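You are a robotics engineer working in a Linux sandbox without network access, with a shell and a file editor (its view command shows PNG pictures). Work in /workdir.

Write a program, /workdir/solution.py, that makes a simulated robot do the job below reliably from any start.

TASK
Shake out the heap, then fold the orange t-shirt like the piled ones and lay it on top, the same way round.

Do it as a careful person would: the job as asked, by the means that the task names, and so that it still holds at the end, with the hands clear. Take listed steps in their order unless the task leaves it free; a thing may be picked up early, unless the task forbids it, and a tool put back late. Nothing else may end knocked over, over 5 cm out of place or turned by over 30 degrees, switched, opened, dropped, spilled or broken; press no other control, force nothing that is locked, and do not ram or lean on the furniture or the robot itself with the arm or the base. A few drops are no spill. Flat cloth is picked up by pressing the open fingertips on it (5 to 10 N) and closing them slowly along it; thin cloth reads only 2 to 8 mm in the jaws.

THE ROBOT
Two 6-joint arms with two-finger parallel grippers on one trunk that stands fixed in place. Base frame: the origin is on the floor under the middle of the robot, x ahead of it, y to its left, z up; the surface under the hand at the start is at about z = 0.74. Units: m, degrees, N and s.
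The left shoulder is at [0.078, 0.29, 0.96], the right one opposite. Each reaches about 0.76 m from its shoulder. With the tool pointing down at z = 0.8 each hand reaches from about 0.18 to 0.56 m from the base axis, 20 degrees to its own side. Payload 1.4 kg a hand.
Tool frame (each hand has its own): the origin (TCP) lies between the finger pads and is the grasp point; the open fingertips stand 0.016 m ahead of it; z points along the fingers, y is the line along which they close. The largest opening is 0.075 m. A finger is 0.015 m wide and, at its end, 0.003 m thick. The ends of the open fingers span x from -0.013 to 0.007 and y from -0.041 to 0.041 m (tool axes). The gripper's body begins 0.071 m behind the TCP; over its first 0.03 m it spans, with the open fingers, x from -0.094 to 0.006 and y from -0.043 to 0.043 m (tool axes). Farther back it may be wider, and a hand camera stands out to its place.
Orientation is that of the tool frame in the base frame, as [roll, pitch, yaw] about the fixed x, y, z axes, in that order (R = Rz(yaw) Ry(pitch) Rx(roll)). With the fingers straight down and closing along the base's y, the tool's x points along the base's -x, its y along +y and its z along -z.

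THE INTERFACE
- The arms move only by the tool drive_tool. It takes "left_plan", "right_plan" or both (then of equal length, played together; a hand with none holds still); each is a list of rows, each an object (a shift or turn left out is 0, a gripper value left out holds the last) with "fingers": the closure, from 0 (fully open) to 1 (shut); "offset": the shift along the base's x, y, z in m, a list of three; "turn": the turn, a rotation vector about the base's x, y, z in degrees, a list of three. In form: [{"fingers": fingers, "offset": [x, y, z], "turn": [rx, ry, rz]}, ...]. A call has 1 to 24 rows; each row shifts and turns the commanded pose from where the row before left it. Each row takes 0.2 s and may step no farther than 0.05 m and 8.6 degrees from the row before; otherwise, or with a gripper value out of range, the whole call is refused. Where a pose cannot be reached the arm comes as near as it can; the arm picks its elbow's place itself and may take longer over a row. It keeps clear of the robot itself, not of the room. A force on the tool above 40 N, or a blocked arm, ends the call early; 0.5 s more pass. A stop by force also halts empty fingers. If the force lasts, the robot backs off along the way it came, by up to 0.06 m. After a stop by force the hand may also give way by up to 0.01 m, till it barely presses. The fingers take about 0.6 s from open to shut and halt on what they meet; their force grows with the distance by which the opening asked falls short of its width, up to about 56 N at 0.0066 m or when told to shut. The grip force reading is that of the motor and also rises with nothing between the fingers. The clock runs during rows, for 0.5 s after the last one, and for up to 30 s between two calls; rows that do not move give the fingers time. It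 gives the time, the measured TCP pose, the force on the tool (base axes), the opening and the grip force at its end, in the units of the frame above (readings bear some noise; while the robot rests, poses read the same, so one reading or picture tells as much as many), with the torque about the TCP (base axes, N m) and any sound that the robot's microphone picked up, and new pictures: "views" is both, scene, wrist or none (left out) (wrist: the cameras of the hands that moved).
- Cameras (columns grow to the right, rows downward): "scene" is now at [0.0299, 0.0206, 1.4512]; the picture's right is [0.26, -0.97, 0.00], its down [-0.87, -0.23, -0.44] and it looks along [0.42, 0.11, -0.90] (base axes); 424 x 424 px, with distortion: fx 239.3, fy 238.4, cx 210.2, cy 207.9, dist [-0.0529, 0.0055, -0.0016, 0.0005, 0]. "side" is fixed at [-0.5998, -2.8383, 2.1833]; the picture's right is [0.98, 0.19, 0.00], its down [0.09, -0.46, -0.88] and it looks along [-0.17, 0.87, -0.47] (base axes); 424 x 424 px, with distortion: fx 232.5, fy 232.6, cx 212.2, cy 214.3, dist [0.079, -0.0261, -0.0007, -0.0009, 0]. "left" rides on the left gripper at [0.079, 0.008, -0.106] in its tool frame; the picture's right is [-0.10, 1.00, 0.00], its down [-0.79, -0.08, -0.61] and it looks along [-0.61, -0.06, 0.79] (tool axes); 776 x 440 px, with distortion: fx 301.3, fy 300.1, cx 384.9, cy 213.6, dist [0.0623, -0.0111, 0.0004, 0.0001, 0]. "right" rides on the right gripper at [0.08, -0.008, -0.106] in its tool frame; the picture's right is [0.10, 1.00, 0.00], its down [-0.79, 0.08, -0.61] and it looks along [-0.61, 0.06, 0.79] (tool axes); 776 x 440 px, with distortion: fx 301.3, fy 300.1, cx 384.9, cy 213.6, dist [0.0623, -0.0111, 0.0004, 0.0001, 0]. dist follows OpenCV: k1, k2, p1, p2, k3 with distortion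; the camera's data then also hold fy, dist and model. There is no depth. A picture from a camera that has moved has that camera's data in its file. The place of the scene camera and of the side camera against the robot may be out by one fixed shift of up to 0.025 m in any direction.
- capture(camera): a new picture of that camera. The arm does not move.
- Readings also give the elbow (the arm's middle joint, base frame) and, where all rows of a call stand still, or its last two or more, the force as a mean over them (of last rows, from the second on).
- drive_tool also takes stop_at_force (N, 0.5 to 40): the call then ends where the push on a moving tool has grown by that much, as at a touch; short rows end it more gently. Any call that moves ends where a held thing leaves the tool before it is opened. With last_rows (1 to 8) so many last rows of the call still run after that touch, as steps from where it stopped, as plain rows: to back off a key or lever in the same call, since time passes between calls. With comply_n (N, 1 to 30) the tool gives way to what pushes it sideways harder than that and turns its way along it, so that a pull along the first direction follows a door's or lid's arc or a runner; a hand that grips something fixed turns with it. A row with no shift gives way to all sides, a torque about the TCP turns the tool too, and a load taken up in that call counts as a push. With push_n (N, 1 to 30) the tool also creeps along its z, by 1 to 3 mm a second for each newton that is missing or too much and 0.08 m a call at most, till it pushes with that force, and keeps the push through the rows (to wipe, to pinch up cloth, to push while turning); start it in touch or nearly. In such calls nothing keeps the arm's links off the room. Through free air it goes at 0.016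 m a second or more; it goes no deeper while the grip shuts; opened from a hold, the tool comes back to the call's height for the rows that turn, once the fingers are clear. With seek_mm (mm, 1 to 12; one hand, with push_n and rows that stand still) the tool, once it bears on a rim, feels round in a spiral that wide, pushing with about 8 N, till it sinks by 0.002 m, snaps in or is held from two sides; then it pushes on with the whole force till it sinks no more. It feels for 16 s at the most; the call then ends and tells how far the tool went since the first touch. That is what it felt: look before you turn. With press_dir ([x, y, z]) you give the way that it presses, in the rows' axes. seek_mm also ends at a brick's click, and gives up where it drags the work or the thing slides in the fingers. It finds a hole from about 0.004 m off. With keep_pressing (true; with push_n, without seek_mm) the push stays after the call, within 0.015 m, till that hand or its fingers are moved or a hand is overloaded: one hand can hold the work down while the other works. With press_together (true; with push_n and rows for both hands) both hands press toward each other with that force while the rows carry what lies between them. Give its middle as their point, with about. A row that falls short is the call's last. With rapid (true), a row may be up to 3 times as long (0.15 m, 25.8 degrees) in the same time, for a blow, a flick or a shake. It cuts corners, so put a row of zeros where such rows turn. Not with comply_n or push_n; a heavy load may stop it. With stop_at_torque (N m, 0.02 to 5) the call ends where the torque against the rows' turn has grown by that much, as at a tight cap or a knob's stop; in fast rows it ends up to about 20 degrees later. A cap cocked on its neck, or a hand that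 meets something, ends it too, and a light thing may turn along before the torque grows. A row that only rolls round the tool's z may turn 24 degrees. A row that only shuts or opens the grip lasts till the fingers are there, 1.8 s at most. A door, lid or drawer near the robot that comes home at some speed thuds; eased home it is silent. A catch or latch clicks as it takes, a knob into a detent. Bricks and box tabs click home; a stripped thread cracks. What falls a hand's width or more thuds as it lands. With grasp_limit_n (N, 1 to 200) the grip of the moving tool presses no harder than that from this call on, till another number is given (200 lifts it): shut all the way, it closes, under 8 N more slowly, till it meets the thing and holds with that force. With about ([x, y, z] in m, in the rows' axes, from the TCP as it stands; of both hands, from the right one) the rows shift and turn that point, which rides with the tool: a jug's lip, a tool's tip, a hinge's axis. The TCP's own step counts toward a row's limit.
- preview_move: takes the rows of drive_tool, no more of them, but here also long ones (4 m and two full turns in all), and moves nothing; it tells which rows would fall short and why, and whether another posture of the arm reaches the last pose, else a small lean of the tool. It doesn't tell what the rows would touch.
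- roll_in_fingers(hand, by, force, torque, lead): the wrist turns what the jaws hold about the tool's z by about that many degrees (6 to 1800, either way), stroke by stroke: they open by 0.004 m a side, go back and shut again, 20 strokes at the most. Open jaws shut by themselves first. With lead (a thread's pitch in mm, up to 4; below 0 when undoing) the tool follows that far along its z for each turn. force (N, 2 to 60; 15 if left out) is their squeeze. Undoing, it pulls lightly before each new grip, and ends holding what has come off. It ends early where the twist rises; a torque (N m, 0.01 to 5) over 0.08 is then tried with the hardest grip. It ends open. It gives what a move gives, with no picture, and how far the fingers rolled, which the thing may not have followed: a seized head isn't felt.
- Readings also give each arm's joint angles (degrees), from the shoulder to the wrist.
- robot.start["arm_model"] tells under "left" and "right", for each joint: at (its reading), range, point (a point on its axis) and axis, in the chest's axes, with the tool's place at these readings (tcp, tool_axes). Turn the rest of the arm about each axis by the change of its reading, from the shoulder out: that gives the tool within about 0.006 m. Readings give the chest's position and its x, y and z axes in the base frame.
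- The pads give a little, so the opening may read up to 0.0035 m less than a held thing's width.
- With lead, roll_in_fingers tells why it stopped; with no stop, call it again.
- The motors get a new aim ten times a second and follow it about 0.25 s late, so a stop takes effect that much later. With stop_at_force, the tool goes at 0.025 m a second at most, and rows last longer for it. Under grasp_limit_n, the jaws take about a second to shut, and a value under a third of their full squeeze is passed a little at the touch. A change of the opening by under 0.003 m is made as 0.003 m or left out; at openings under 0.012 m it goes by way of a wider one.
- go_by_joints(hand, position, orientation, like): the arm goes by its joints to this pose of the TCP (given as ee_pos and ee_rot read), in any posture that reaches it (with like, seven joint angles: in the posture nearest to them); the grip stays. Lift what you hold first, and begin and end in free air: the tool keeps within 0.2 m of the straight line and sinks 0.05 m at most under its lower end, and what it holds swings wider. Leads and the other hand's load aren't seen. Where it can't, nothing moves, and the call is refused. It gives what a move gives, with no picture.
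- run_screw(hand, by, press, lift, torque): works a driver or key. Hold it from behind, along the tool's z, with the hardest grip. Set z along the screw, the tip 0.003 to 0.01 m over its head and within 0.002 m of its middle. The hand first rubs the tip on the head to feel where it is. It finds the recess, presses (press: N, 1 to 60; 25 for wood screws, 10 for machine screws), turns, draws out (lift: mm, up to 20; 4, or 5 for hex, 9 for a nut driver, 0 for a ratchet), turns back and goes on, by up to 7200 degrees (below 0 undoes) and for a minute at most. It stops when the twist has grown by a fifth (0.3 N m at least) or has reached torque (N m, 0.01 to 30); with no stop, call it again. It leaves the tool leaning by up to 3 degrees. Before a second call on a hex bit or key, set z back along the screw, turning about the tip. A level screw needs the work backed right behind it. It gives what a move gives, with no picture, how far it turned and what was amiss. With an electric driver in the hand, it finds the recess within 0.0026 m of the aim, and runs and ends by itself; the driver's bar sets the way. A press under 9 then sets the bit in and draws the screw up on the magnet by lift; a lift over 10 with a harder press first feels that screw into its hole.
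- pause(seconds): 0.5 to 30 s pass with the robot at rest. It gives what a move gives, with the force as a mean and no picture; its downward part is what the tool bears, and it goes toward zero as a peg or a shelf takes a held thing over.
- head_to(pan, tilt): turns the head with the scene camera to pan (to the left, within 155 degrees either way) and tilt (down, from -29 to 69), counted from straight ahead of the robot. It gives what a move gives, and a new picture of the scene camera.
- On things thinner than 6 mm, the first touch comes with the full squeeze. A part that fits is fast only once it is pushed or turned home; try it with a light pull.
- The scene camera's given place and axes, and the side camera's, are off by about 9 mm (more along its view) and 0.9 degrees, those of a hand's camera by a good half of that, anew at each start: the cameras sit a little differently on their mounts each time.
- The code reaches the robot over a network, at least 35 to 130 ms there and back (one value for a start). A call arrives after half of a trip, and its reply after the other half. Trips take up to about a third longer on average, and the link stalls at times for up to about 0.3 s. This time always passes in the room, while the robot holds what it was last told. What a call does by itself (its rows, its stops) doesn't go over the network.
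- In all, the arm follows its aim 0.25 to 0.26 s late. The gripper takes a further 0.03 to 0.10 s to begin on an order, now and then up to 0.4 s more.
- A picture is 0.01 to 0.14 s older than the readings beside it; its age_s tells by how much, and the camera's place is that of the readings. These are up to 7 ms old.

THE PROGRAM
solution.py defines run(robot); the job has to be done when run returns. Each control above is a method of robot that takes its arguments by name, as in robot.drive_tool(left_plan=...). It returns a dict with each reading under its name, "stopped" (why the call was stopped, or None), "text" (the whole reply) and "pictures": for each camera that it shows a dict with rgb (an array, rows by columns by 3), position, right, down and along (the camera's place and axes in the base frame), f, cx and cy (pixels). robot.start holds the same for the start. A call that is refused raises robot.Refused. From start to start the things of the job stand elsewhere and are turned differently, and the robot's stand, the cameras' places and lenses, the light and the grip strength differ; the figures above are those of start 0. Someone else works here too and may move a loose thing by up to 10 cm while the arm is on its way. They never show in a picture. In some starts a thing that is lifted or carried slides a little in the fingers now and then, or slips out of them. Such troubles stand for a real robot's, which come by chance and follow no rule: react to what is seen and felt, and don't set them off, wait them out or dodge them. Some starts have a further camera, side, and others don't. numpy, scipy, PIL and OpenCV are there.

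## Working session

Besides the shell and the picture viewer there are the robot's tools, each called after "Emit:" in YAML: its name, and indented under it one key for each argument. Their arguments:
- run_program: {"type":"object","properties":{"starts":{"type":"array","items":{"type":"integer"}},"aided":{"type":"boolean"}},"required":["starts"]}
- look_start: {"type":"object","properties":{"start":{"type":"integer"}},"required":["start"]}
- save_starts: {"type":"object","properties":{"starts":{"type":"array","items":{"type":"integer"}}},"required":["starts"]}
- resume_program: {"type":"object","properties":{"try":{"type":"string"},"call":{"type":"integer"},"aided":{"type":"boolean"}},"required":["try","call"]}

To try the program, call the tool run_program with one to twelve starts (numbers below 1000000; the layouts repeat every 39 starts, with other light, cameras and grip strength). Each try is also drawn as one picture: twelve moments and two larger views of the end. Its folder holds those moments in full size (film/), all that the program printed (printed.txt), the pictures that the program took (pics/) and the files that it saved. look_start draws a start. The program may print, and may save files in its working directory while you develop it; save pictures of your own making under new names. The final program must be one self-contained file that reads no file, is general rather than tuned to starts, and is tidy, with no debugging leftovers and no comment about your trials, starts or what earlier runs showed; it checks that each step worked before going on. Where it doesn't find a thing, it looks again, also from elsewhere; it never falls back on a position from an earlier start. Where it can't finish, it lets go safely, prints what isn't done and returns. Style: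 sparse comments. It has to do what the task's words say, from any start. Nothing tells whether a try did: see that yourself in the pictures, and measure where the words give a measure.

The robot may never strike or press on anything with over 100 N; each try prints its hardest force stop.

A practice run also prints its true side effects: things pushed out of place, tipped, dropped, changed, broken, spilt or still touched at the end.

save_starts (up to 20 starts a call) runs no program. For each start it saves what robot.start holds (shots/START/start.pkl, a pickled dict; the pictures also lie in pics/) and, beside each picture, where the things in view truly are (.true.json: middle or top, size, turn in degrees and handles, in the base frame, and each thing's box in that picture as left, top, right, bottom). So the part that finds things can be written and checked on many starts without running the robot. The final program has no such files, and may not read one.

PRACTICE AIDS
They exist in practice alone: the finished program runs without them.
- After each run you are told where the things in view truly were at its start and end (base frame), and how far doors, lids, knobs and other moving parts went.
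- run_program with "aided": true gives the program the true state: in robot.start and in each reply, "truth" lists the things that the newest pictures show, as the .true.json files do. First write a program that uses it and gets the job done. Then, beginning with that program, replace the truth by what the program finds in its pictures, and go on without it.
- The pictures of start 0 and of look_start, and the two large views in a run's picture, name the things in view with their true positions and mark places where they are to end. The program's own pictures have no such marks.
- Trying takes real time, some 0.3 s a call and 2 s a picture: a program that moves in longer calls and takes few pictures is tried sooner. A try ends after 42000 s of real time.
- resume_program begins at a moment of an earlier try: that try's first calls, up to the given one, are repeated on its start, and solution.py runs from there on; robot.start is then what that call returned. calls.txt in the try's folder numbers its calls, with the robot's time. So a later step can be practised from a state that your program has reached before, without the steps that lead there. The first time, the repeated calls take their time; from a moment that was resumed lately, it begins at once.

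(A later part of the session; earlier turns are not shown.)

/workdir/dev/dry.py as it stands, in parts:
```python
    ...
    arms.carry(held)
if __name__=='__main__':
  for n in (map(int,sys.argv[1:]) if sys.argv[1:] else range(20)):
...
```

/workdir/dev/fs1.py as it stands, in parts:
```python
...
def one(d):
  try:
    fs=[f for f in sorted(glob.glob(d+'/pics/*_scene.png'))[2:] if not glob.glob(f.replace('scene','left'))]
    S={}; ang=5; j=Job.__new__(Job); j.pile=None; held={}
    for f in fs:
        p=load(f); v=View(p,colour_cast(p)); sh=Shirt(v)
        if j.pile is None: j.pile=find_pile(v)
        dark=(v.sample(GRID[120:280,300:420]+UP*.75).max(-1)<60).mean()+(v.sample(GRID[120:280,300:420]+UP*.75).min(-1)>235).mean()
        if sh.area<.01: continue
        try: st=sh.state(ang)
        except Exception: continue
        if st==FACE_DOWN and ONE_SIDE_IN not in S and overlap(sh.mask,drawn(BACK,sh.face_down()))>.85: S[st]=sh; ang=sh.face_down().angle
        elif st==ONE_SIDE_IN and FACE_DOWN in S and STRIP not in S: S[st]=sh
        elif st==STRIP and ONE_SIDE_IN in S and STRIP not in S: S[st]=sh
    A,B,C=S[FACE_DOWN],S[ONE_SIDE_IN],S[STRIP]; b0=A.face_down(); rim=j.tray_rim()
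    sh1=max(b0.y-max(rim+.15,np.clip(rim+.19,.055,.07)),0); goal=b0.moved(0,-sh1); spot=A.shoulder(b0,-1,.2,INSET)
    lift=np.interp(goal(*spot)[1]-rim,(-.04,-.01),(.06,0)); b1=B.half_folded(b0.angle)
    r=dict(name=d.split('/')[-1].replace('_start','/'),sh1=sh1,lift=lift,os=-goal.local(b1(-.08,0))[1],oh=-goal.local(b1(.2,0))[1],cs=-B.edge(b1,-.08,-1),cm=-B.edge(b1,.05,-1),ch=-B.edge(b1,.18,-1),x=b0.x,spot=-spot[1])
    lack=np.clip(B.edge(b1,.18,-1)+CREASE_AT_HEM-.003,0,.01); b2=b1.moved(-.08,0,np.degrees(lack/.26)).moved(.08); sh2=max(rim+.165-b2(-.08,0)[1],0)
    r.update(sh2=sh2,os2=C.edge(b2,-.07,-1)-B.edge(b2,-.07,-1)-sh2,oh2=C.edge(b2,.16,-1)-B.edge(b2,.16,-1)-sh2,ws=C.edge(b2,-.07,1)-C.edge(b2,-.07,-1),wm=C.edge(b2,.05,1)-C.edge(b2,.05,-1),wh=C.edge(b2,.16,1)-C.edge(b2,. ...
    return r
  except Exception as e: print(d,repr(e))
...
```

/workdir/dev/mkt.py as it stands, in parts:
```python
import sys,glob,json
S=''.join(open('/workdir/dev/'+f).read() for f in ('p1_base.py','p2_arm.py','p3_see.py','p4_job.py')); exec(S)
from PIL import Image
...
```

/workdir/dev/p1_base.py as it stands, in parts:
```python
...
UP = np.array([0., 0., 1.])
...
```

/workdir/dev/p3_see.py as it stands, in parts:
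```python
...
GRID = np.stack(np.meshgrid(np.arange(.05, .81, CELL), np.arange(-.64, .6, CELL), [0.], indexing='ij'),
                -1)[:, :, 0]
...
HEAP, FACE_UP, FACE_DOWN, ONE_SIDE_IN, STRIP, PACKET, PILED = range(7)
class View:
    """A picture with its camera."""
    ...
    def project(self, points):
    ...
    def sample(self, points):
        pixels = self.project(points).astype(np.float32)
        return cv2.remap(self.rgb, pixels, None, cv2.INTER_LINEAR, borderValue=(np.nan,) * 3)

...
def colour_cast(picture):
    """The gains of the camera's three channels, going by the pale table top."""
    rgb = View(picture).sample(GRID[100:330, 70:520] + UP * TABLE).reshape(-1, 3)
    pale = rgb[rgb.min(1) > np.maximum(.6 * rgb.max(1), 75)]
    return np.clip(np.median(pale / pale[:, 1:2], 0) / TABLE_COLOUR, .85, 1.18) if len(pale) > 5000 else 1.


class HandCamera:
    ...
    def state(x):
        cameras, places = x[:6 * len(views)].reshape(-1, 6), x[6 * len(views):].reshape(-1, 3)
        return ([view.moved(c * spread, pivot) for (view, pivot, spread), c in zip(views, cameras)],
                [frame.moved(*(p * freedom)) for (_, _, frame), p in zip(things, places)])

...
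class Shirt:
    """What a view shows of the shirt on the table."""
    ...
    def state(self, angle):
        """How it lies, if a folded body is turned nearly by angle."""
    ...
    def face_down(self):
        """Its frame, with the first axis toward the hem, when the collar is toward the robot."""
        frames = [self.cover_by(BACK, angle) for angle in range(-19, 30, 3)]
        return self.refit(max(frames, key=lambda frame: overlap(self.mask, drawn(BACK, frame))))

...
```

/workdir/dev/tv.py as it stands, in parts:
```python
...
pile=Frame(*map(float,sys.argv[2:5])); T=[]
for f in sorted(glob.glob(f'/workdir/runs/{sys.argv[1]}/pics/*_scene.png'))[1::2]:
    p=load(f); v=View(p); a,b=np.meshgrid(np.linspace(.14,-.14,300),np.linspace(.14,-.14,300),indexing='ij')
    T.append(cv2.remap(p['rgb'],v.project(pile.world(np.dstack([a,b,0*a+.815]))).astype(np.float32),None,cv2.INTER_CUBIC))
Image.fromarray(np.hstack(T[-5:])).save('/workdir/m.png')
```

```bash
cd /workdir && cat dev/p1_base.py dev/p3_see.py
```

```text
"""Shakes out the orange t-shirt, folds it like the piled ones and lays it on their pile."""
import copy
from contextlib import suppress

import cv2
import numpy as np
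from scipy.ndimage import binary_fill_holes, distance_transform_edt
from scipy.optimize import least_squares
from scipy.spatial.distance import cdist
from scipy.spatial.transform import Rotation
from scipy.stats import theilslopes

HANDS = ('left', 'right')
SIDE = {'left': 1, 'right': -1}
UP = np.array([0., 0., 1.])
TABLE = 0.74
PILE_TOP = 0.804
FLOOR = TABLE + .002
TIP = 0.016


class Failed(Exception):
    """A step did not work."""


class Missed(Failed):
    """A grip did not work, and the shirt has not been lifted."""


def vec(*values):
    return np.array(values, float)


def dot(a, b):
    return (a * b).sum(-1, keepdims=True)


def unit(degrees):
    return vec(np.cos(np.radians(degrees)), np.sin(np.radians(degrees)), 0)


def turn(degrees):
    return Rotation.from_rotvec(np.array(degrees, float), degrees=True).as_matrix()


def turn_between(start, end):
    return Rotation.from_matrix(end @ start.T).as_rotvec(degrees=True)


def facing(heading, lean=0, tilt=0):
    """Fingers down, closing across the heading; lean swings them ahead, tilt to the left."""
    return turn([0, 0, heading]) @ turn([tilt, 0, 0]) @ turn([0, -lean, 0]) @ np.diag([-1., 1, -1])


class Frame:
    """A place on the table, with its first axis toward the collar and its second to the left."""

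    def __init__(self, x, y, angle):
        self.x, self.y, self.angle = x, y, angle
        self.axes = np.array([unit(angle), unit(angle + 90), UP])

    def __call__(self, along, across, z=0.):
        return self.world(vec(along, across, z))

    def world(self, points):
        return vec(self.x, self.y, 0) + points @ self.axes

    def local(self, points):
        return (points - vec(self.x, self.y, 0)) @ self.axes.T

    def moved(self, along=0., across=0., angle=0.):
        return Frame(*self(along, across)[:2], self.angle + angle)

    def toward(self, other, share):
        return Frame(*(a + (b - a) * share for a, b in
                       ((self.x, other.x), (self.y, other.y), (self.angle, other.angle))))


# ---------------------------------------------------------------- sight

def outline(corners, z, step=.005, closed=True):
    """Points along a line of (along, across) corners, and the normals on its left."""
    points, normals = [], []
    for a, b in zip(corners, np.roll(corners, -1, 0) if closed else corners[1:]):
        length = np.linalg.norm(b - a)
        count = max(1, int(length / step))
        points += [[*(a + (b - a) * (i + .5) / count), z] for i in range(count)]
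        normals += [vec(a[1] - b[1], b[0] - a[0], 0) / length] * count
    return np.array(points), np.array(normals)


def joined(*outlines):
    return tuple(np.vstack(parts) for parts in zip(*outlines))


# The shirt's frame has its origin in the star on the chest.
HEM, NECK, COLLAR, HALF_WIDTH = -.219, .125, .141, .135
HALF = [(HEM, .135), (-.015, .135), (-.03, .169), (.045, .216), (.103, .113), (.13, .056), (.141, .047),
        (.129, .025)]
SHIRT = np.array(HALF + [(NECK, 0)] + [(a, -b) for a, b in HALF[::-1]])
BACK = SHIRT * (-1, 1)
HALVED = np.maximum(BACK, (-1, -.08))
STAR = np.array([unit(36 * i)[:2] * (.016 if i % 2 else .04) for i in range(10)])
FOLDED = np.array([(-.083, .062), (-.072, .068), (-.022, .077), (.048, .079), (.066, .075), (.079, .054),
                   (.089, .048), (.083, .03), (.079, 0), (.081, -.02), (.088, -.037), (.078, -.043),
                   (.075, -.062), (.066, -.073), (.05, -.079), (-.064, -.075), (-.077, -.066),
                   (-.083, -.04), (-.087, 0)])
FLAT_EDGES = joined(outline(SHIRT, TABLE + .004), outline(STAR, TABLE + .007))
PILE_EDGES = outline(FOLDED, PILE_TOP - .01)
NEAR_EDGES = tuple(part[PILE_EDGES[0][:, 0] < -.065] for part in PILE_EDGES)
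TRAY = vec(.129, .114)
TRAY_EDGES = outline(TRAY * [(.9, -1), (-1, -1), (-1, .9)], TABLE + .009, .008, closed=False)
# A colour is its strong channel, its weak one and the least log ratio of the two.
ORANGE, TEAL, SLATE = (0, 2, .48), (1, 0, .37), (2, 1, .03)
TABLE_COLOUR = vec(.9, 1, .885)
CELL = .002
GRID = np.stack(np.meshgrid(np.arange(.05, .81, CELL), np.arange(-.64, .6, CELL), [0.], indexing='ij'),
                -1)[:, :, 0]
# The ways in which the shirt can lie.
HEAP, FACE_UP, FACE_DOWN, ONE_SIDE_IN, STRIP, PACKET, PILED = range(7)


class View:
    """A picture with its camera."""

    def __init__(self, picture, cast=1.):
        self.position = np.array(picture['position'], float)
        self.axes = np.array([picture[key] for key in ('right', 'down', 'along')], float).T
        self.focal = vec(picture['f'], picture.get('fy', picture['f']))
        self.centre = vec(picture['cx'], picture['cy'])
        self.lens = picture.get('dist', np.zeros(5))
        rgb = np.where(picture['rgb'] < 252, picture['rgb'] / cast, 255).clip(0, 255)
        self.rgb = cv2.GaussianBlur(rgb.astype(np.float32), (0, 0), .6) + 3

    def moved(self, change, pivot):
        view, rotation = copy.copy(self), turn(change[3:])
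        view.position = pivot + rotation @ (self.position - pivot) + change[:3]
        view.axes = rotation @ self.axes
        return view

    def project(self, points):
        seen = (points - self.position) @ self.axes
        x, y = np.moveaxis(seen[..., :2] / np.maximum(seen[..., 2:], 1e-3), -1, 0)
        k1, k2, p1, p2 = self.lens[:4]
        r = np.minimum(x * x + y * y, 3)
        gain = 1 + k1 * r + k2 * r * r
        return self.centre + self.focal * np.stack([x * gain + 2 * p1 * x * y + p2 * (r + 2 * x * x),
                                                    y * gain + 2 * p2 * x * y + p1 * (r + 2 * y * y)], -1)

    def sample(self, points):
        pixels = self.project(points).astype(np.float32)
        return cv2.remap(self.rgb, pixels, None, cv2.INTER_LINEAR, borderValue=(np.nan,) * 3)

    def tint(self, colour, points):
        """By how much the colour passes its test at the points, allowing for glare, and its chroma."""
        rgb = self.sample(points)
        strong, weak = rgb[..., colour[0]], rgb[..., colour[1]]
        return np.log(strong / weak) + np.clip(strong / 130 - 1.83, 0, 1) - colour[2], strong - weak

    def cover(self, colour, z):
        """Over GRID at height z: 1 where the colour shows, -1 where another does, 0 where unseen."""
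        return np.nan_to_num(np.sign(self.tint(colour, GRID + UP * z)[0]))

    def hide(self, balls):
        """Blanks what these balls of an arm may cover."""
        hidden = np.zeros(self.rgb.shape[:2], np.uint8)
        sizes = (RADII + .015) * self.focal[0] / ((balls - self.position) @ self.axes[:, 2])
        for centre, size in zip(self.project(balls), sizes):
            cv2.circle(hidden, centre.round().astype(int).tolist(), int(np.clip(size, 1, 200)), 1, -1)
        self.rgb[hidden > 0] = np.nan

    def ends(self, colour, points, normals, reach):
        """Where the colour ends along each normal: which were found, and how far out."""
        offsets = np.linspace(-reach, reach, 41)
        level, chroma = self.tint(colour, points[:, None] + normals[:, None] * offsets[:, None])
        width = int(np.clip(.05 / reach, 2, 8))
        crossing = (level[:, :-2 * width] > 0) & (level[:, 2 * width:] < 0)
        drop = np.where(crossing, np.nan_to_num(chroma[:, :-2 * width] - chroma[:, 2 * width:]), 0)
        middle = offsets[width:-width]
        best = middle[(drop * (1 - .5 * np.abs(middle) / reach)).argmax(1)]
        weight = np.maximum(drop, 0) ** 2 * (np.abs(middle - best[:, None]) < .004)
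        return drop.max(1) > 12, (weight @ middle) / (weight.sum(1) + 1e-9)

    def edges(self, colour, points, normals, reach):
        """The same ends in the picture: which were found, their pixels, the pixel normals."""
        found, offsets = self.ends(colour, points, normals, reach)
        spots = points + normals * offsets[:, None]
        pixels = self.project(spots)
        tangent = self.project(spots + np.cross(UP, normals) * 1e-3) - pixels
        return found, pixels[found], (tangent[:, ::-1] * vec(1, -1) / np.sqrt(dot(tangent, tangent)))[found]


def colour_cast(picture):
    """The gains of the camera's three channels, going by the pale table top."""
    rgb = View(picture).sample(GRID[100:330, 70:520] + UP * TABLE).reshape(-1, 3)
    pale = rgb[rgb.min(1) > np.maximum(.6 * rgb.max(1), 75)]
    return np.clip(np.median(pale / pale[:, 1:2], 0) / TABLE_COLOUR, .85, 1.18) if len(pale) > 5000 else 1.


class HandCamera:
    """A hand's camera, set right on its mount by the open fingertips that it shows."""

    def __init__(self, picture, tip, attitude, opening):
        view, ends, seen = View(picture), self.ends(tip, attitude, opening), []
        for column, row in view.project(ends).round().astype(int):
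            patch = view.rgb[row - 45:row + 45, column - 35:column + 35]
            behind, finger = np.median(patch[:8].reshape(-1, 3), 0), patch[-8:].reshape(-1, 3)
            finger = finger[np.argsort(finger.sum(1))[:100]].mean(0)
            dark = biggest((patch - (behind + finger) / 2) @ (behind - finger) < 0)
            top = dark.any(1).argmax()
            seen.append([column - 35 + np.nonzero(dark[top:top + 3])[1].mean(), row - 45 + top] if top
                        else [np.nan] * 2)
        self.shift, self.cast = np.zeros(3), colour_cast(picture)
        if np.isfinite(seen).all():
            fit = least_squares(lambda x: np.r_[(view.project(ends - attitude @ x * .005) - seen).ravel(), x],
                                np.zeros(3))
            if fit.cost < 15:
                self.shift = fit.x * .005

    @staticmethod
    def ends(tip, attitude, opening):
        return tip + np.outer([-1, 1], attitude[:, 1] * (opening / 2 + .0025)) + attitude[:, 0] * .004

    def view(self, picture, tip, attitude, opening):
        """The picture's view, with the gripper blanked."""
        view = View(picture, self.cast)
        view.position += attitude @ self.shift
        rows, columns = np.indices(view.rgb.shape[:2])
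        flare = 1.3 if opening > .02 else .85
        for (column, row), outward in zip(view.project(self.ends(tip, attitude, opening)), (-1, 1)):
            down, out = rows - row + 8, (columns - column) * outward
            view.rgb[(down > 120) | (down > 0) & (out > -12 - .15 * down) & (out < 10 + flare * down)] = np.nan
        return view


def biggest(mask):
    count, labels, stats, _ = cv2.connectedComponentsWithStats(mask.astype(np.uint8), connectivity=4)
    return labels == 1 + stats[1:, 4].argmax() if count > 1 else mask


def island(mask):
    """The biggest patch that does not run out over the border, as woodwork and floor do."""
    _, labels = cv2.connectedComponents(np.pad(mask, 1, constant_values=True).astype(np.uint8), connectivity=4)
    return biggest(mask & (labels != labels[0, 0])[1:-1, 1:-1])


def drawn(corners, frame):
    cells = (frame.world(np.c_[corners, np.zeros(len(corners))]) - GRID[0, 0])[:, 1::-1] / CELL
    mask = np.zeros(GRID.shape[:2], np.uint8)
    return cv2.fillPoly(mask, [np.round(cells * 16).astype(np.int32)], 1, shift=4) > 0


def overlap(a, b):
    return (a & b).sum() / max((a | b).sum(), 1)


def adjust(views, things, reaches=(.02, .012, .008, .006), freedom=(.03, .03, 10)):
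    """Fits cameras and things to the edges seen.

    views: (view, pivot, spread of its six errors); things: (colour, edges, frame).
    """
    def state(x):
        cameras, places = x[:6 * len(views)].reshape(-1, 6), x[6 * len(views):].reshape(-1, 3)
        return ([view.moved(c * spread, pivot) for (view, pivot, spread), c in zip(views, cameras)],
                [frame.moved(*(p * freedom)) for (_, _, frame), p in zip(things, places)])

    def misfit(x):
        cameras, frames = state(x)
        return np.concatenate([x] + [
            dot(cameras[i].project(frames[j].world(things[j][1][0][found])) - pixels, normals)[:, 0]
            * 200 / cameras[i].rgb.shape[1] for i, j, (found, pixels, normals) in matches])

    x = np.zeros(6 * len(views) + 3 * len(things))
    for reach in reaches:
        cameras, frames = state(x)
        matches = [(i, j, camera.edges(colour, frames[j].world(points), normals @ frames[j].axes, reach))
                   for i, camera in enumerate(cameras) for j, (colour, (points, normals), _) in enumerate(things)]
        x = least_squares(misfit, x, loss='soft_l1', xtol=1e-3, max_nfev=12).x
    return state(x)


def locate(view, colour, edges, frame, reaches=(.02, .012, .008, .006)):
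    return adjust([(view, view.position, np.zeros(6))], [(colour, edges, frame)], reaches)[1][0]


def silhouette(points, normals, eye, radius):
    """Where the eye sees a rounded edge end, without the far stretches that it only grazes."""
    rays = points - eye
    slant = dot(rays, normals) / -rays[:, 2:]
    keep = slant[:, 0] < 1
    return (points + normals * radius * (np.hypot(slant, 1) - 1))[keep], normals[keep]


def best_turn(mask, corners, middle):
    angle = max(range(-180, 180, 4), key=lambda a: overlap(mask, drawn(corners, Frame(*middle[:2], a))))
    return Frame(*middle[:2], angle)


def collar_shading(view, frame):
    """How uneven the pile's top looks where the frame puts the collar."""
    along, across = np.meshgrid(np.arange(.015, .066, .003), np.arange(-.036, .037, .003))
    shade = np.log(view.sample(frame.world(np.dstack([along, across, 0 * along + PILE_TOP]))).sum(-1))
    return np.nan_to_num(np.abs(cv2.Laplacian(cv2.GaussianBlur(shade, (0, 0), 1), -1))[2:-2, 2:-2]).mean()


def find_pile(view):
    top = biggest(view.cover(TEAL, PILE_TOP - .01) > 0)
    if not .018 < top.sum() * CELL ** 2 < .032:
        return None
    rough = best_turn(top, FOLDED, GRID[top].mean(0))
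    rough = max((rough.moved(angle=angle) for angle in (0, 90, 180, -90)), key=lambda f: collar_shading(view, f))
    pile = locate(view, TEAL, PILE_EDGES, rough)
    return Frame(pile.x, pile.y, (pile.angle + 180) % 360 - 180)


def find_star(view, pile, z=PILE_TOP + .031):
    """Where the star of the shirt on the pile lies in the pile's frame, or None if its far half does not show."""
    rgb, orange = view.sample(GRID + UP * z), (view.cover(ORANGE, z) > 0) & drawn(1.2 * FOLDED, pile)
    if not orange.any():
        return None
    seen = np.where(orange, -1., rgb.min(-1) > .5 * np.median(rgb[orange, 0]))

    def pattern(frame):
        return (2. * drawn(.95 * STAR, frame) - drawn(1.4 * STAR, frame)) * (frame.local(GRID)[..., 0] > -.004)

    star = pile(0, 0) + offset_between(pattern(pile), seen)
    found = pattern(Frame(*star[:2], pile.angle))
    return pile.local(star)[:2] if seen[found > 0].mean() - seen[found < 0].mean() > .35 else None


def shoulder_slope(view, pile, middle):
    """How steeply the far edge of the shirt on the pile rises toward the right, or None if it does not show."""
    across = np.linspace(-.055, .055, 21)
    points = np.array([pile(.075, middle + b, PILE_TOP + .016) for b in across])
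    found, offsets = view.ends(ORANGE, points, points * 0 + pile.axes[0], .045)
    return -theilslopes(offsets[found], across[found])[0] if found.sum() > 10 else None


def fold_edge(view, pile, grip):
    """Where the fold ends on the pile's first axis, to the left of the hand that holds it at grip."""
    points = np.array([pile(-.06, grip[1] + across, grip[2]) for across in np.linspace(.012, .072, 11)])
    found, offsets = view.ends(ORANGE, points, points * 0 - pile.axes[0], .05)
    return -.06 - np.median(offsets[found]) if found.sum() > 5 else grip[0] - .017


class Shirt:
    """What a view shows of the shirt on the table."""

    def __init__(self, view):
        # The smaller its outline, the more layers it has and the higher its edges lie.
        area = island(view.cover(ORANGE, TABLE + .007) > 0).sum() * CELL ** 2
        self.view, self.rise = view, .013 if area < .035 else .005 if area < .056 else 0
        self.cloth = island(view.cover(ORANGE, TABLE + .007 + self.rise) > 0)
        self.mask = binary_fill_holes(self.cloth)
        self.area = self.mask.sum() * CELL ** 2
        star = biggest(self.mask & ~self.cloth)
        self.star = GRID[star].mean(0) if .0009 < star.sum() * CELL ** 2 < .004 else None

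    def state(self, angle):
        """How it lies, if a folded body is turned nearly by angle."""
        if self.star is not None:
            return FACE_UP if self.spread() else HEAP
        if not self.rise:
            back = self.face_down()
            if self.edge(back, .16, 1) - self.edge(back, .16, -1) > .22:
                return FACE_DOWN if overlap(self.mask, drawn(BACK, back)) > .72 else HEAP
            return ONE_SIDE_IN if overlap(self.mask, drawn(HALVED, self.half_folded(angle))) > .72 else HEAP
        _, length, width = self.box(angle)
        if self.area < .85 * 4 * length * width or not .05 < width < .095:
            return HEAP
        return STRIP if length > .145 else PACKET if .07 < length < .11 else HEAP

    def spread(self):
        """Its frame if it lies open with the front up and the collar away from the robot."""
        if self.star is None:
            return None
        frame = locate(self.view, ORANGE, FLAT_EDGES, best_turn(self.mask, SHIRT, self.star))
        return frame if overlap(self.mask, drawn(SHIRT, frame)) > .75 and abs(frame.angle) < 50 else None

    def face_down(self):
        """Its frame, with the first axis toward the hem, when the collar is toward the robot."""
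        frames = [self.cover_by(BACK, angle) for angle in range(-19, 30, 3)]
        return self.refit(max(frames, key=lambda frame: overlap(self.mask, drawn(BACK, frame))))

    def half_folded(self, angle):
        """The same frame, turned nearly by angle, when the right side is folded in."""
        return self.refit(self.cover_by(HALVED, angle), -1)

    def cover_by(self, corners, angle):
        """The frame at that angle in which these corners cover it best."""
        frame = Frame(.4, 0, angle)
        frame = Frame(*(frame(0, 0) + GRID[self.mask].mean(0) - GRID[drawn(corners, frame)].mean(0))[:2], angle)
        return Frame(*(frame(0, 0) + offset_between(drawn(corners, frame) * 1., self.mask * 1.))[:2], angle)

    def refit(self, back, folded=0):
        """The frame of the face-down shirt, fitted to its body's edges except on the folded side."""
        points, normals = outline(SHIRT, TABLE + .004)
        keep = (points[:, 0] > -.19) & (np.abs(points[:, 1]) < .136) & (-points[:, 1] * folded < .06)
        return locate(self.view, ORANGE, (points[keep], normals[keep]), back.moved(angle=180)).moved(angle=-180)

    def changed(self, view):
        """The share of its area by which a later view differs, apart from a margin along its outline."""
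        cover = view.cover(ORANGE, TABLE + .007 + self.rise)
        gone = (cover < 0) & (distance_transform_edt(self.cloth) > 5)
        come = island(cover > 0) & (distance_transform_edt(~self.mask) > 5)
        return max(gone.sum(), come.sum()) / self.mask.sum()

    def rim(self):
        """The points and normals of its outline."""
        contours, _ = cv2.findContours(self.mask.astype(np.uint8), cv2.RETR_EXTERNAL, cv2.CHAIN_APPROX_NONE)
        corners = cv2.approxPolyDP(max(contours, key=len), 1, True)[::-1, 0]
        points, normals = outline(GRID[corners[:, 1], corners[:, 0], :2], TABLE + .004 + self.rise)
        return points + normals * CELL / 2, normals

    def align(self, view, tip):
        """The view of a hand with a fingertip on the table at tip, moved to agree with this one, and how well."""
        drop = UP * (TABLE + .002 - tip[2])
        view, tip = view.moved(np.r_[drop, 0, 0, 0], tip), tip + drop
        near = view.cover(ORANGE, TABLE + .004 + self.rise) * (np.linalg.norm(GRID[..., :2] - tip[:2], axis=-1) < .08)
        shift = -offset_between(self.mask * 2. - 1, near)
        rim = self.rim()
        if self.rise:
            rim = silhouette(*rim, view.position + shift, .6 * self.rise)
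        view = adjust([(view.moved(np.r_[shift, 0, 0, 0], tip), tip + shift, vec(.01, .01, .001, 4, 4, 4))],
                      [(ORANGE, rim, Frame(0, 0, 0))], (.03, .025, .02, .012, .008), 0)[0][0]
        seen = np.isfinite(view.sample(rim[0] + rim[1] * vec(-.006, .006)[:, None, None])).all((0, 2))
        return view, view.edges(ORANGE, *rim, .006)[0][seen].mean() if seen.any() else 0

    def corners(self, bearing):
        """The frame midway between two grips that lie far out at that bearing to each side, and half their distance."""
        points, normals = self.rim()
        spots = (points - normals * .012)[::2]
        ahead, across, _ = np.moveaxis(spots[:, None] - spots, -1, 0)
        beyond = np.abs(spots[:, 0] - spots[:, 0].clip(.27, .62))
        left, right = (spots @ unit(side * bearing) - 5 * beyond for side in (1, -1))
        score = left[:, None] + right - (np.abs(ahead) > .45 * across) - (across < .08) - (across > .28)
        left, right = spots[list(np.unravel_index(score.argmax(), score.shape))]
        x, y, _ = left - right
        return Frame(*(left + right)[:2] / 2, np.degrees(np.arctan2(-x, y))), max(np.hypot(x, y) / 2, .045)

    def follow(self, view, back, side, expected):
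        """Where the frame back has gone in a later view, going by the outline of the side left lying."""
        points, normals = self.rim()
        points, normals = back.local(points), normals @ back.axes.T
        keep = side * points[:, 1] < np.where(points[:, 0] < -.1, .03, -.02)
        return locate(view, ORANGE, (points[keep], normals[keep]), expected, (.03, .02, .012, .008))

    def cuff(self, back, side):
        """The outermost point of a sleeve."""
        cells = back.local(GRID[self.mask])[:, :2]
        cells = cells[cells[:, 0] < .03]
        return cells[side * cells[:, 1] >= np.percentile(side * cells[:, 1], 99.7)].mean(0)

    def shoulder(self, back, side, widest, inset):
        """A place that far inside the upper seam of a sleeve, as far out as the sleeve allows."""
        across = side * min(widest, abs(self.cuff(back, side)[1]) - .017)
        return vec(self.reach(back, across, -1) + .004 + inset * .87, across - side * inset * .5)

    def edge(self, frame, along, side):
        """How far the cloth goes to that side at this place on the first axis."""
        return self.reach(frame.moved(angle=90), -along, side)

    def reach(self, frame, across, sign):
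        """How far the cloth goes toward the collar (sign 1) or the hem (sign -1) on that line."""
        cells = frame.local(GRID[self.mask])
        along = cells[np.abs(cells[:, 1] - across) < .008, 0] * sign
        return sign * np.percentile(along, 99.5) if len(along) else 0.

    def box(self, angle):
        """The middle of the folded shirt, turned nearly by angle, with its half length and half width."""
        cells = GRID[self.mask]
        frame = Frame(*cells.mean(0)[:2], angle)
        for _ in range(3):
            local = frame.local(cells)
            stations = np.linspace(*np.percentile(local[:, 0], [12, 85]), 9)
            sides = np.array([np.percentile(local[np.abs(local[:, 0] - a) < .006, 1], [0, 100]) for a in stations])
            slope, across = np.polyfit(stations, sides.mean(1), 1)
            ends = np.percentile(local[np.abs(local[:, 1]) < .06, 0], [.3, 99.7])
            frame = frame.moved(ends.mean(), across, np.degrees(slope))
        return frame, np.ptp(ends) / 2, np.diff(sides).mean() / 2


def offset_between(first, second, reach=35):
    """How far the second cover of GRID puts a thing from where the first one does."""
    score = cv2.matchTemplate(first.astype(np.float32), second[reach:-reach, reach:-reach].astype(np.float32),
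                              cv2.TM_CCORR)
    shifts = reach - np.stack(np.indices(score.shape), -1).reshape(-1, 2)
    return np.r_[shifts[(score.ravel() - .3 * dot(shifts, shifts)[:, 0]).argmax()] * CELL, 0]
```

```bash
cd /workdir && cat dev/p2_arm.py; sed -n 268,296p dev/p4_job.py
```

```text
# ---------------------------------------------------------------- arms

BASES = {hand: vec(.06, .3 * SIDE[hand], .96) for hand in HANDS}
LINKS = (0.264, 0.2522, 0.0739, 0.1825)
KINK = 13.75
JOINT_LOW, JOINT_HIGH = vec(-150, -84, 30, -83, -70, -112), vec(150, 114, 165, 83, 70, 112)
STIFFNESS = vec(80, 78, 80, 15, 12, 12)
RADII = vec(*[.035] * 4, .05, .04, .04, .04, .045, .035, .04, .035, .04, .05, .03, .025)
WRIST, BULKY = slice(8, 11), [-4, -3, -1]
# Balls round a hand (tool axes from the fingertips, and radius), which must clear the trunk's front beam.
HULL = np.array([(-.075, .041, -.078, .027), (-.075, -.041, -.078, .027), (-.008, .016, -.076, .05),
                 (-.008, -.016, -.076, .05), (.097, 0, -.13, .018), (-.012, 0, -.037, .049), (-.042, 0, -.193, .032)])
BEAM = (-1, -1, .8), (.161, 1, .858)
LEEWAY = np.array([(lean, tilt, yaw) for lean in range(-40, 41, 5) for tilt in range(-45, 46, 9)
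                   for yaw in range(-30, 31, 10)], float)


def outside(points, low, high):
    """How far the points are from the box between these corners."""
    return np.linalg.norm(points - np.clip(points, low, high), axis=-1)


class Posture:
    """Joints and covering balls of an arm with its fingertips at tip; takes many attitudes at once."""

    def __init__(self, hand, tip, attitude):
        base, x, z = BASES[hand], attitude[..., 0], attitude[..., 2]
        wrist = tip - LINKS[3] * z - .044 * x
        out = (wrist - base) * vec(1, 1, 0)
        out /= np.sqrt(dot(out, out))
        across = np.cross(UP, out)
        last = z - across * dot(z, across)
        last /= np.sqrt(dot(last, last))
        normal = np.cross(last, across)
        shoulder, knuckle = base + .02 * out, wrist - LINKS[2] * last
        span = np.sqrt(dot(knuckle - shoulder, knuckle - shoulder))

        def pitch(v):
            return np.arctan2(dot(v, out), v[..., 2:]) % (2 * np.pi)

        bend = (LINKS[0] ** 2 + span ** 2 - LINKS[1] ** 2) / (2 * LINKS[0] * span)
        upper = pitch(knuckle - shoulder) - np.arccos(np.clip(bend, -1, 1))
        elbow = shoulder + LINKS[0] * (out * np.sin(upper) + UP * np.cos(upper))
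        fore = pitch(knuckle - elbow)
        self.joints = vec(0, 0, KINK, -KINK, 0, 0) + np.degrees(np.concatenate(
            [np.arctan2(out[..., 1:2], out[..., :1]), upper, fore - upper, pitch(last) - fore,
             np.arcsin(dot(z, across)), np.arctan2(dot(np.cross(x, normal), z), -dot(normal, x))], -1))
        self.slack = (np.minimum(self.joints - JOINT_LOW, JOINT_HIGH - self.joints).min(-1)
                      - 1e3 * np.maximum(span[..., 0] - LINKS[0] - LINKS[1], 0))
        self.balls = np.stack([
            *(a + (b - a) * t for a, b in ((shoulder, elbow), (elbow, knuckle)) for t in (0, .25, .5, .75)),
            knuckle, wrist + .04 * normal, wrist + .07 * normal, wrist + .035 * z, tip - .13 * z - .044 * x,
            tip - .11 * z - .05 * x, tip - .05 * z, tip - .122 * z + .08 * x], -2)
        hull = np.concatenate([self.balls[..., WRIST, :], tip + HULL[:, :3] @ np.swapaxes(attitude, -1, -2)], -2)
        self.clearance = (outside(hull, *BEAM) - np.r_[RADII[WRIST], HULL[:, 3]]).min(-1)
        self.heel = hull[..., 3:5, 2].min(-1) - HULL[0, 3]
        self.pivots = [base, shoulder, elbow, knuckle, wrist, wrist]
        self.hinges = [UP, across, across, across, normal, z]


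def pose_of(hand, joints):
    out, across = unit(joints[0]), unit(joints[0] + 90)
    upper, fore, last = (out * np.sin(a) + UP * np.cos(a) for a in
                         np.radians(np.cumsum(joints[1:4]) - vec(0, KINK, 0)))
    z = last * np.cos(np.radians(joints[4])) + across * np.sin(np.radians(joints[4]))
    x = turn(z * joints[5]) @ np.cross(across, last)
    wrist = BASES[hand] + .02 * out + vec(*LINKS[:3]) @ np.array([upper, fore, last])
    return wrist + LINKS[3] * z + .044 * x, np.column_stack([x, np.cross(z, x), z])


def pressing(hand, tip, attitude, force):
    """The command under which the soft joints press the fingertips down at tip with that force."""
    arm = Posture(hand, tip, attitude)
    hinges = np.array(arm.hinges)
    levers = np.cross(hinges, tip - np.array(arm.pivots))
    give = levers @ (-force * UP) / STIFFNESS
    return tip + give @ levers, turn(np.degrees(give @ hinges)) @ attitude


def sunk(hand, pose, z):
    """The pose at height z on the slanting line along which the arm gives way when it presses down."""
    tip, attitude = pose
    give = pressing(hand, tip, attitude, 1)[0] - tip
    return tip + give * (z - tip[2]) / give[2], attitude


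def gaps(left, right):
    apart = cdist(left.reshape(-1, 3), right.reshape(-1, 3)).reshape(*left.shape[:2], *right.shape[:2])
    return (apart - RADII[:, None, None] - RADII).min((1, 3))


def attitudes(hand, tips, wish, pile, level, before):
    """The least costly attitudes near the wished one at all tips: costs, attitudes and balls at each tip."""
    leeway = LEEWAY[LEEWAY[:, 1] == 0] if level else LEEWAY
    options = wish @ turn(np.outer(leeway[:, 0], [0, -1, 0])) @ turn(np.outer(leeway[:, 1], [1, 0, 0]))
    cost, margin = leeway ** 2 @ vec(1, 1, 4 if level else 2), 7 if level else 4
    if before:
        options = options @ turn(np.outer(leeway[:, 2], [0, 0, 2]))
        rolls = Posture(hand, tips[0], options).joints[:, 5] - Posture(hand, *before[hand]).joints[5]
        cost += 1e3 * np.maximum(np.abs(rolls) - 80, 0) + .2 * (turn_between(before[hand][1], options) ** 2).sum(1)
    else:
        options = turn(np.outer(leeway[:, 2], UP)) @ options
    arms = [Posture(hand, tip, options) for tip in tips]
    for arm in arms:
        room = arm.balls[:, BULKY, 2] - TABLE
        if pile is not None:
            room = np.minimum(room, outside(pile.local(arm.balls[:, BULKY]), (-.09, -.085, 0), (.09, .085, PILE_TOP)))
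        room = np.minimum((room - RADII[BULKY]).min(1) - .01, arm.clearance - .02)
        if level:  # the fingertips must meet the table before the gripper's body does
            cost += 3e6 * np.maximum(TABLE + .003 - arm.heel, 0)
        elbow = np.minimum(arm.joints[:, 2] - JOINT_LOW[2], JOINT_HIGH[2] - arm.joints[:, 2])
        cost += (1e6 * np.maximum(-room, 0) + 1e3 * np.maximum(margin - arm.slack, 0) + 3e3 * np.maximum(-arm.slack, 0)
                 + (60 if before else 1e3) * np.maximum(margin + 15 - elbow, 0))
    best = np.argsort(cost)[:200]
    return cost[best], options[best], [arm.balls[best] for arm in arms]


def shifted(poses, offset):
    return {hand: (tip + (offset[hand] if isinstance(offset, dict) else offset), attitude)
            for hand, (tip, attitude) in poses.items()}


def parted(poses, distance):
    """The poses with each hand that much farther from the other one."""
    line = poses['left'][0] - poses['right'][0]
    return shifted(poses, {hand: line / np.linalg.norm(line) * distance * SIDE[hand] for hand in HANDS})


def clear_of_trunk(poses):
    """The poses, each moved as far ahead as its hand needs to clear the trunk."""
    for _ in range(10):
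        poses = shifted(poses, {hand: unit(0) * np.clip(.014 - Posture(hand, *pose).clearance, 0, .004)
                                for hand, pose in poses.items()})
    return poses


def jaws(poses, opening):
    """The poses at which the lower fingertips of tilted jaws, that far open, lie at the given ones."""
    return shifted(poses, {hand: attitude[:, 1] * np.sign(attitude[2, 1]) * opening / 2
                           for hand, (_, attitude) in poses.items()})


class Arms:
    """Moves the hands by poses: {hand: (fingertip position, attitude)}."""

    PARKED = {'left': (vec(.25, .52, .96), facing(0, 10)), 'right': (vec(.2, -.58, .98), facing(-40))}

    def __init__(self, robot):
        self.robot, self.reading, self.pile = robot, robot.start, None
        self.aim = {hand: self.pose(hand) for hand in HANDS}

    def pose(self, hand):
        attitude = Rotation.from_euler('xyz', self.reading[hand + '_ee_rot'], degrees=True).as_matrix()
        return np.array(self.reading[hand + '_ee_pos']) + TIP * attitude[:, 2], attitude

    def sight(self, hand):
        return self.reading['pictures'][hand], *self.pose(hand), self.reading[hand + '_finger_gap']

    def holding(self, least=.0004):
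        """Whether each hand has at least that much cloth between its fingers."""
        return [least < self.reading[hand + '_finger_gap'] < .02 for hand in HANDS]

    def arrange(self, wish, *others, level=False, before=None):
        """Keeps the fingertips where wished and turns the hands so that the arms get there, and to the others.

        Level keeps the slope of the jaws. Given the poses before, the hands stay near them.
        """
        options = [attitudes(hand, [poses[hand][0] for poses in (wish, *others)], attitude, self.pile, level, before)
                   for hand, (_, attitude) in wish.items()]
        total = options[0][0]
        if len(wish) == 2:
            apart = np.min(list(map(gaps, options[0][2], options[1][2])), 0)
            total = total[:, None] + options[1][0] + 2e5 * np.maximum(.036 - apart, 0)
        picks = np.unravel_index(total.argmin(), total.shape)
        return {hand: (wish[hand][0], option[1][i]) for hand, option, i in zip(wish, options, picks)}

    def chain(self, *wishes):
        """Arranges one wish after the other, from where the hands are."""
        ways = [self.aim]
        for wish in wishes:
            ways.append(self.arrange(wish, before=ways[-1]))
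        return ways[1:]

    def play(self, steps, openings=None, views=None, **options):
        """Runs one row a step and returns whether all were done."""
        for first in range(0, len(steps), 24):
            plans = {hand + '_plan': [] for hand in steps[0]}
            for i, step in enumerate(steps[first:first + 24], first):
                for hand, (tip, attitude) in step.items():
                    tip0, attitude0 = self.aim[hand]
                    row = {'offset': (tip - tip0 - TIP * (attitude - attitude0)[:, 2]).tolist(),
                           'turn': turn_between(attitude0, attitude).tolist()}
                    if openings is not None:
                        row['fingers'] = float(1 - openings[min(i, len(openings) - 1)] / .075)
                    plans[hand + '_plan'].append(row)
                    self.aim[hand] = tip, attitude
            if views and first + 24 >= len(steps):
                options['views'] = views
            self.reading = self.robot.drive_tool(**plans, **options)
            if self.reading['stopped'] or 'short by' in self.reading['text']:
                self.aim.update({hand: self.pose(hand) for hand in steps[0]})
                return False
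        return True

    def route(self, ways, speed, rate=40):
        """Steps of one row each along the ways, at that speed and turning rate."""
        keys = [{hand: self.aim[hand] for hand in ways[0]}, *ways]
        turns = [{h: turn_between(a[h][1], b[h][1]) for h in b} for a, b in zip(keys, ways)]
        times = np.cumsum([0] + [
            max(max(np.linalg.norm(b[h][0] - a[h][0]) / speed, np.linalg.norm(t[h]) / rate, 1e-6) for h in b)
            for a, b, t in zip(keys, ways, turns)])
        steps = []
        for now in np.linspace(0, times[-1], int(times[-1] / .2) + 2)[1:]:
            i = min(np.searchsorted(times, now), len(ways)) - 1
            share = (now - times[i]) / (times[i + 1] - times[i])
            steps.append({h: (tip + (ways[i][h][0] - tip) * share, turn(turns[i][h] * share) @ attitude)
                          for h, (tip, attitude) in keys[i].items()})
        return steps

    def go(self, *ways, speed=.2, rest=0, **options):
        steps = self.route(ways, speed)
        return self.play(steps + steps[-1:] * rest, **options)

    def travel(self, goal, **options):
        """Goes through free air by even turns of the joints."""
        for _ in range(3):
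            ends = {h: (Posture(h, *self.aim[h]).joints, Posture(h, *goal[h]).joints) for h in goal}
            ways = [{h: pose_of(h, a + (b - a) * share) for h, (a, b) in ends.items()}
                    for share in np.linspace(0, 1, 13)[1:-1]]
            arrived = self.go(*ways, goal, speed=.235, **options)
            astray = [hand for hand in goal if np.linalg.norm(self.pose(hand)[0] - goal[hand][0]) > .016]
            if arrived and not astray:
                return
            self.aim.update({hand: self.pose(hand) for hand in astray})
        raise Failed('the hands could not get to their place')

    def park(self, **options):
        self.travel(self.PARKED, **options)

    def carry(self, *ways, speed=.18, **options):
        """Follows the ways with cloth in both hands, and goes on after a mere hitch."""
        for _ in range(3):
            done = self.go(*ways, speed=speed, **options)
            if not all(self.holding()):
                raise Failed('the shirt slipped out of the fingers')
            if done:
                return
            distance = [sum(np.linalg.norm(way[h][0] - self.aim[h][0]) for h in HANDS) for way in ways]
            ways = ways[min(np.argmin(distance) + 1, len(ways) - 1):]
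        if distance[-1] > .04:
            raise Failed('the hands could not carry the shirt on')

    def press(self, poses, force, **options):
        """Lowers the fingertips on to what lies under them, till they press with about that force."""
        poses = dict(poses)
        ways = [{hand: sunk(hand, pose, pose[0][2] + .012) for hand, pose in poses.items()}]
        for _ in range(4):
            if not self.go(*ways, {hand: pressing(hand, *pose, force) for hand, pose in poses.items()},
                           speed=.025, rest=2, stop_at_force=25, **options):
                raise Missed('the hands could not get down to the shirt')
            excess = {hand: self.reading.get(hand + '_mean force', self.reading[hand + '_force'])[2] - force
                      for hand in poses}
            wrong = [hand for hand in poses if not -1.5 < excess[hand] < 8]
            if not wrong:
                return
            ways = []
            for hand in wrong:
                poses[hand] = sunk(hand, poses[hand], self.pose(hand)[0][2] - (.002 if excess[hand] < 0 else 0))

    def pinch(self, opening):
        """Closes the pressing fingertips along the cloth."""
        self.play([shifted(self.aim, UP * .0015 * (i % 2)) for i in range(7)],
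                  openings=[*np.linspace(opening, .015, 6)[1:], 0])

    def ease(self):
        """Takes any pressure off the fingertips."""
        self.go({hand: (self.pose(hand)[0] + UP * .008, self.aim[hand][1]) for hand in HANDS}, speed=.05)

    def let_go(self):
        self.play([self.aim] * 2, openings=[.03])
        back = shifted(self.aim, {hand: -.04 * attitude[:, 2] for hand, (_, attitude) in self.aim.items()})
        self.go(*self.chain(back, shifted(parted(back, .025), UP * .07)), speed=.1)

    def grounded(self, poses, opening):
        """Eases tilted jaws that press on the table, and returns the poses of their lower fingertips."""
        self.play([{hand: pressing(hand, *sunk(hand, pose, self.pose(hand)[0][2]), 2) for hand, pose in poses.items()}])
        return jaws(self.aim, -opening)

    def wedge(self, end, opening):
        """Slides the lower fingertips of tilted jaws under the cloth to the end, and returns their poses."""
        for _ in range(4):
            if self.go(jaws(end, opening), speed=.025, stop_at_force=22):
                return end
            stuck = max(HANDS, key=lambda hand: np.linalg.norm(jaws(end, opening)[hand][0] - self.aim[hand][0]))
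            end = {**end, **shifted({stuck: end[stuck]}, UP * .0015)}
            self.go({stuck: shifted(parted(self.aim, .004), UP * .004)[stuck]})
        raise Missed('the fingers could not get under the shirt')

    def gather(self, start, end, opening):
        """Shuts tilted jaws while their lower fingertips slide along the table from start to end."""
        openings = [*np.linspace(opening, .015, 8)[1:], 0, 0]
        self.play([jaws(shifted(start, {hand: (end[hand][0] - start[hand][0]) * (opening - width) / (opening - .01)
                                        for hand in HANDS}), width) for width in np.maximum(openings, .01)],
                  openings=openings)

    def unclasp(self, way):
        """Opens tilted jaws and draws them off the cloth's end along the way."""
        self.play([self.aim] * 2, openings=[.032])
        self.go(*self.chain(shifted(self.aim, way)), speed=.06)
        self.go(*self.chain(*(shifted(parted(self.aim, .5 * rise), UP * rise) for rise in (.03, .06, .1))), speed=.15)
        """Presses the fingertips on the cloth at the starts, and slides it to the ends."""
        arms = self.arms
        first, last = (arms.arrange({hand: (tip + UP * .003, reaching(hand, tip, 0)) for hand, tip in tips.items()})
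                       for tips in (starts, ends))
        arms.travel(arms.arrange(shifted(first, UP * .1)))
        arms.go(shifted(first, UP * .03), openings=[.015])
        arms.press(first, 3)
        arms.go({hand: pressing(hand, vec(*tip[:2], arms.pose(hand)[0][2]), attitude, 3)
                 for hand, (tip, attitude) in last.items()}, speed=.025, stop_at_force=25)
        arms.go(*(shifted({hand: arms.pose(hand) for hand in HANDS}, UP * rise) for rise in (.015, .1)), speed=.1)

    def stroke(self, spots, way):
        """Presses lightly on the shirt on the pile at each of these spots, and goes on from there along the way."""
        arms, way = self.arms, way @ self.pile.axes[:2]
        wishes = [{'right': (self.pile(*spot, PILE_TOP + .007), facing(self.pile.angle, -10))} for spot in spots]
        arms.travel(arms.arrange(shifted(wishes[0], UP * .11)))
        for wish in wishes:
            down = arms.arrange(wish, shifted(wish, way + UP * .06), level=True)
            arms.go(shifted(down, UP * .06), openings=[.056])
            arms.go(down, shifted(down, way), speed=.025, rest=1, stop_at_force=20)
            arms.go(shifted(down, way + UP * .06), speed=.08)
        arms.go(arms.arrange(shifted(wishes[-1], way + UP * .11)))

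    def put_down(self):
        """Lowers whatever the hands still hold on to the free table, and lets go."""
        arms = self.arms
        arms.ease()
        if any(arms.holding()):
            middle = np.mean([tip for tip, _ in arms.aim.values()], 0)
```

```bash
cd /workdir && sed -i 's/rim+.15,/rim+.125,/' dev/fs1.py && python dev/fs1.py runs/076_start*; python dev/fs1.py runs/070_start*
```

```text
runs/076_start665 KeyError(2)
          sh1 lift   os   oh   cs   cm   ch    x spot  sh2  os2  oh2   ws   wm   wh    y   da
 076/671   50    5   35   47   81   72   62  431  190   30   -5   23  163  136  120   31   -7
 076/663   79    0  -36  -30   85   69   62  426  193    0    0   20  164  136  116   89   -3
 076/672   58    0   10    0   79   54   26  430  176    0    8   20  131  117   95   47   -8
 076/670   52    0  -17   -0   83   64   66  427  188    0   14   16  160  132  122   66   -6
 076/667   42    0   -3    6   79   66   58  421  182    0    0   30  150  130  110   67   -8
 076/664   42    0   -5   -5   80   75   69  415  190    0   77   15   92   81  132   60   -6
 076/668   42    0    5    4   87   75   59  414  195    0    4   19  168  144  125   50    0
 076/666   41    0    1   23   78   59   45  444  178    0    8   16  156  126  103   47   -3
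 076/673   40    0    6   29   92   42   42  448  134    0    7    8  167  119  120   42   -7
 076/674   30    0    8   25   81   64   55  420  188    0    7   18  158  133  111   41   -4
 076/669   24    0   -3   11   85   72   60  413  190    0   10   22  158  136  116   54   -6
rest 10   45    0   -3    6   83   64   54  426  181    0   13   18  150  125  115   56   -5
sd        14    0   13   16    4   10   12   11   17    0   21    5   22   17   10   14    2
runs/070_start506 KeyError(2)
          sh1 lift   os   oh   cs   cm   ch    x spot  sh2  os2  oh2   ws   wm   wh    y   da
 070/497   97   60    7    6   51   52   47  420  186   52  -15   22  134  117  102   75  -22
 070/503  105   60   -7   -2   67   56   49  454  184   45    7   29  141  122  110   95  -15
 070/499  103   60   -5   -2   66   59   47  433  186   38   10   18  148  128  108   73   -2
 070/504   68   51   31   39   73   60   54  418  189   45  -15   19  154  125  108   37   -5
 070/502   51    0    3   19   72   62   49  417  181    0    6   18  150  132  114   47   -3
 070/500   44    0   -0    9   90   74   60  438  186    0   10   18  155  129  110   51   -8
 070/508   42    0   -0    6   75   64   56  415  186    0    9   22  154  128  109   53   -4
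 070/498   41    0    3   20   86   70   53  423  185    0    4   16  158  128  102   47   -4
 070/505   35    0    4    9   87   72   54  409  184    0    2   23  162  134  114   61   -9
 070/507   29    0   20   33   84   68   55  414  185    0    4   18  158  134  114   31   -8
 070/501   12    0   23   35   82   67   55  399  184    0   -9   39  160  130  102   27  -14
rest 7   36    0    7   19   82   68   55  417  185    0    4   22  157  131  109   45   -7
sd        12    0    9   11    6    4    3   11    2    0    6    7    4    2    5   11    4
```

```bash
cd /workdir && cat > dev/ov.py <<'E'
# ov.py dirs: replays the overhang measure and shows the bare pictures after each fold
import sys,glob,json,pickle
exec(''.join(open('/workdir/dev/'+f).read() for f in ('p1_base.py','p2_arm.py','p3_see.py','p4_job.py')))
from PIL import Image
from multiprocessing import Pool
def load(f):
    p=json.load(open(f[:-4]+'.json')); p['rgb']=np.array(Image.open(f).convert('RGB')); return p
def bare(d):
    calls={}
    fs=[f for f in sorted(glob.glob(d+'/pics/*_scene.png'))[2:] if not glob.glob(f.replace('scene','left'))]
    out=[]
    for f in fs:
        p=load(f); v=View(p,colour_cast(p))
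        s=v.sample(GRID[130:260,300:420]+UP*.75)
        out.append((f,p,v,(s.max(-1)<75).mean()<.02))
    return out
def one(d):
    B=[b for b in bare(d) if b[3]]; tiles={}; ang=5
    for f,p,v,_ in B:
        sh=Shirt(v)
        if sh.area<.01: continue
        try: st=sh.state(ang)
        except Exception: continue
        if st==FACE_DOWN: ang=sh.face_down().angle
        if st>=FACE_DOWN and not (st==PACKET and PACKET in tiles):
            n=195; c=GRID[sh.mask].mean(0); r=.24 if st==FACE_DOWN else .2 if st<PACKET else .13
            x,y=np.meshgrid(np.linspace(r,-r,n)+c[0],np.linspace(r,-r,n)+c[1],indexing='ij')
            im=cv2.remap(p['rgb'],v.project(np.dstack([x,y,0*x+.755])).astype(np.float32),None,cv2.INTER_CUBIC)
            cv2.putText(im,d[-3:]+':%s'%f[-13:-10],(4,16),0,.5,(255,255,0),1); tiles[st]=im
    return np.hstack([tiles.get(k,np.zeros((195,195,3),np.uint8)) for k in (FACE_DOWN,ONE_SIDE_IN,STRIP,PACKET)])
if __name__=='__main__':
    with Pool(4) as p: R=p.map(one,sys.argv[1:])
    if len(R)%2: R.append(R[0]*0)
    Image.fromarray(np.vstack([np.hstack(R[i:i+2]) for i in range(0,len(R),2)])).save('/workdir/m.png')
E
python dev/ov.py runs/076_start*
```

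```text
(no output)
```

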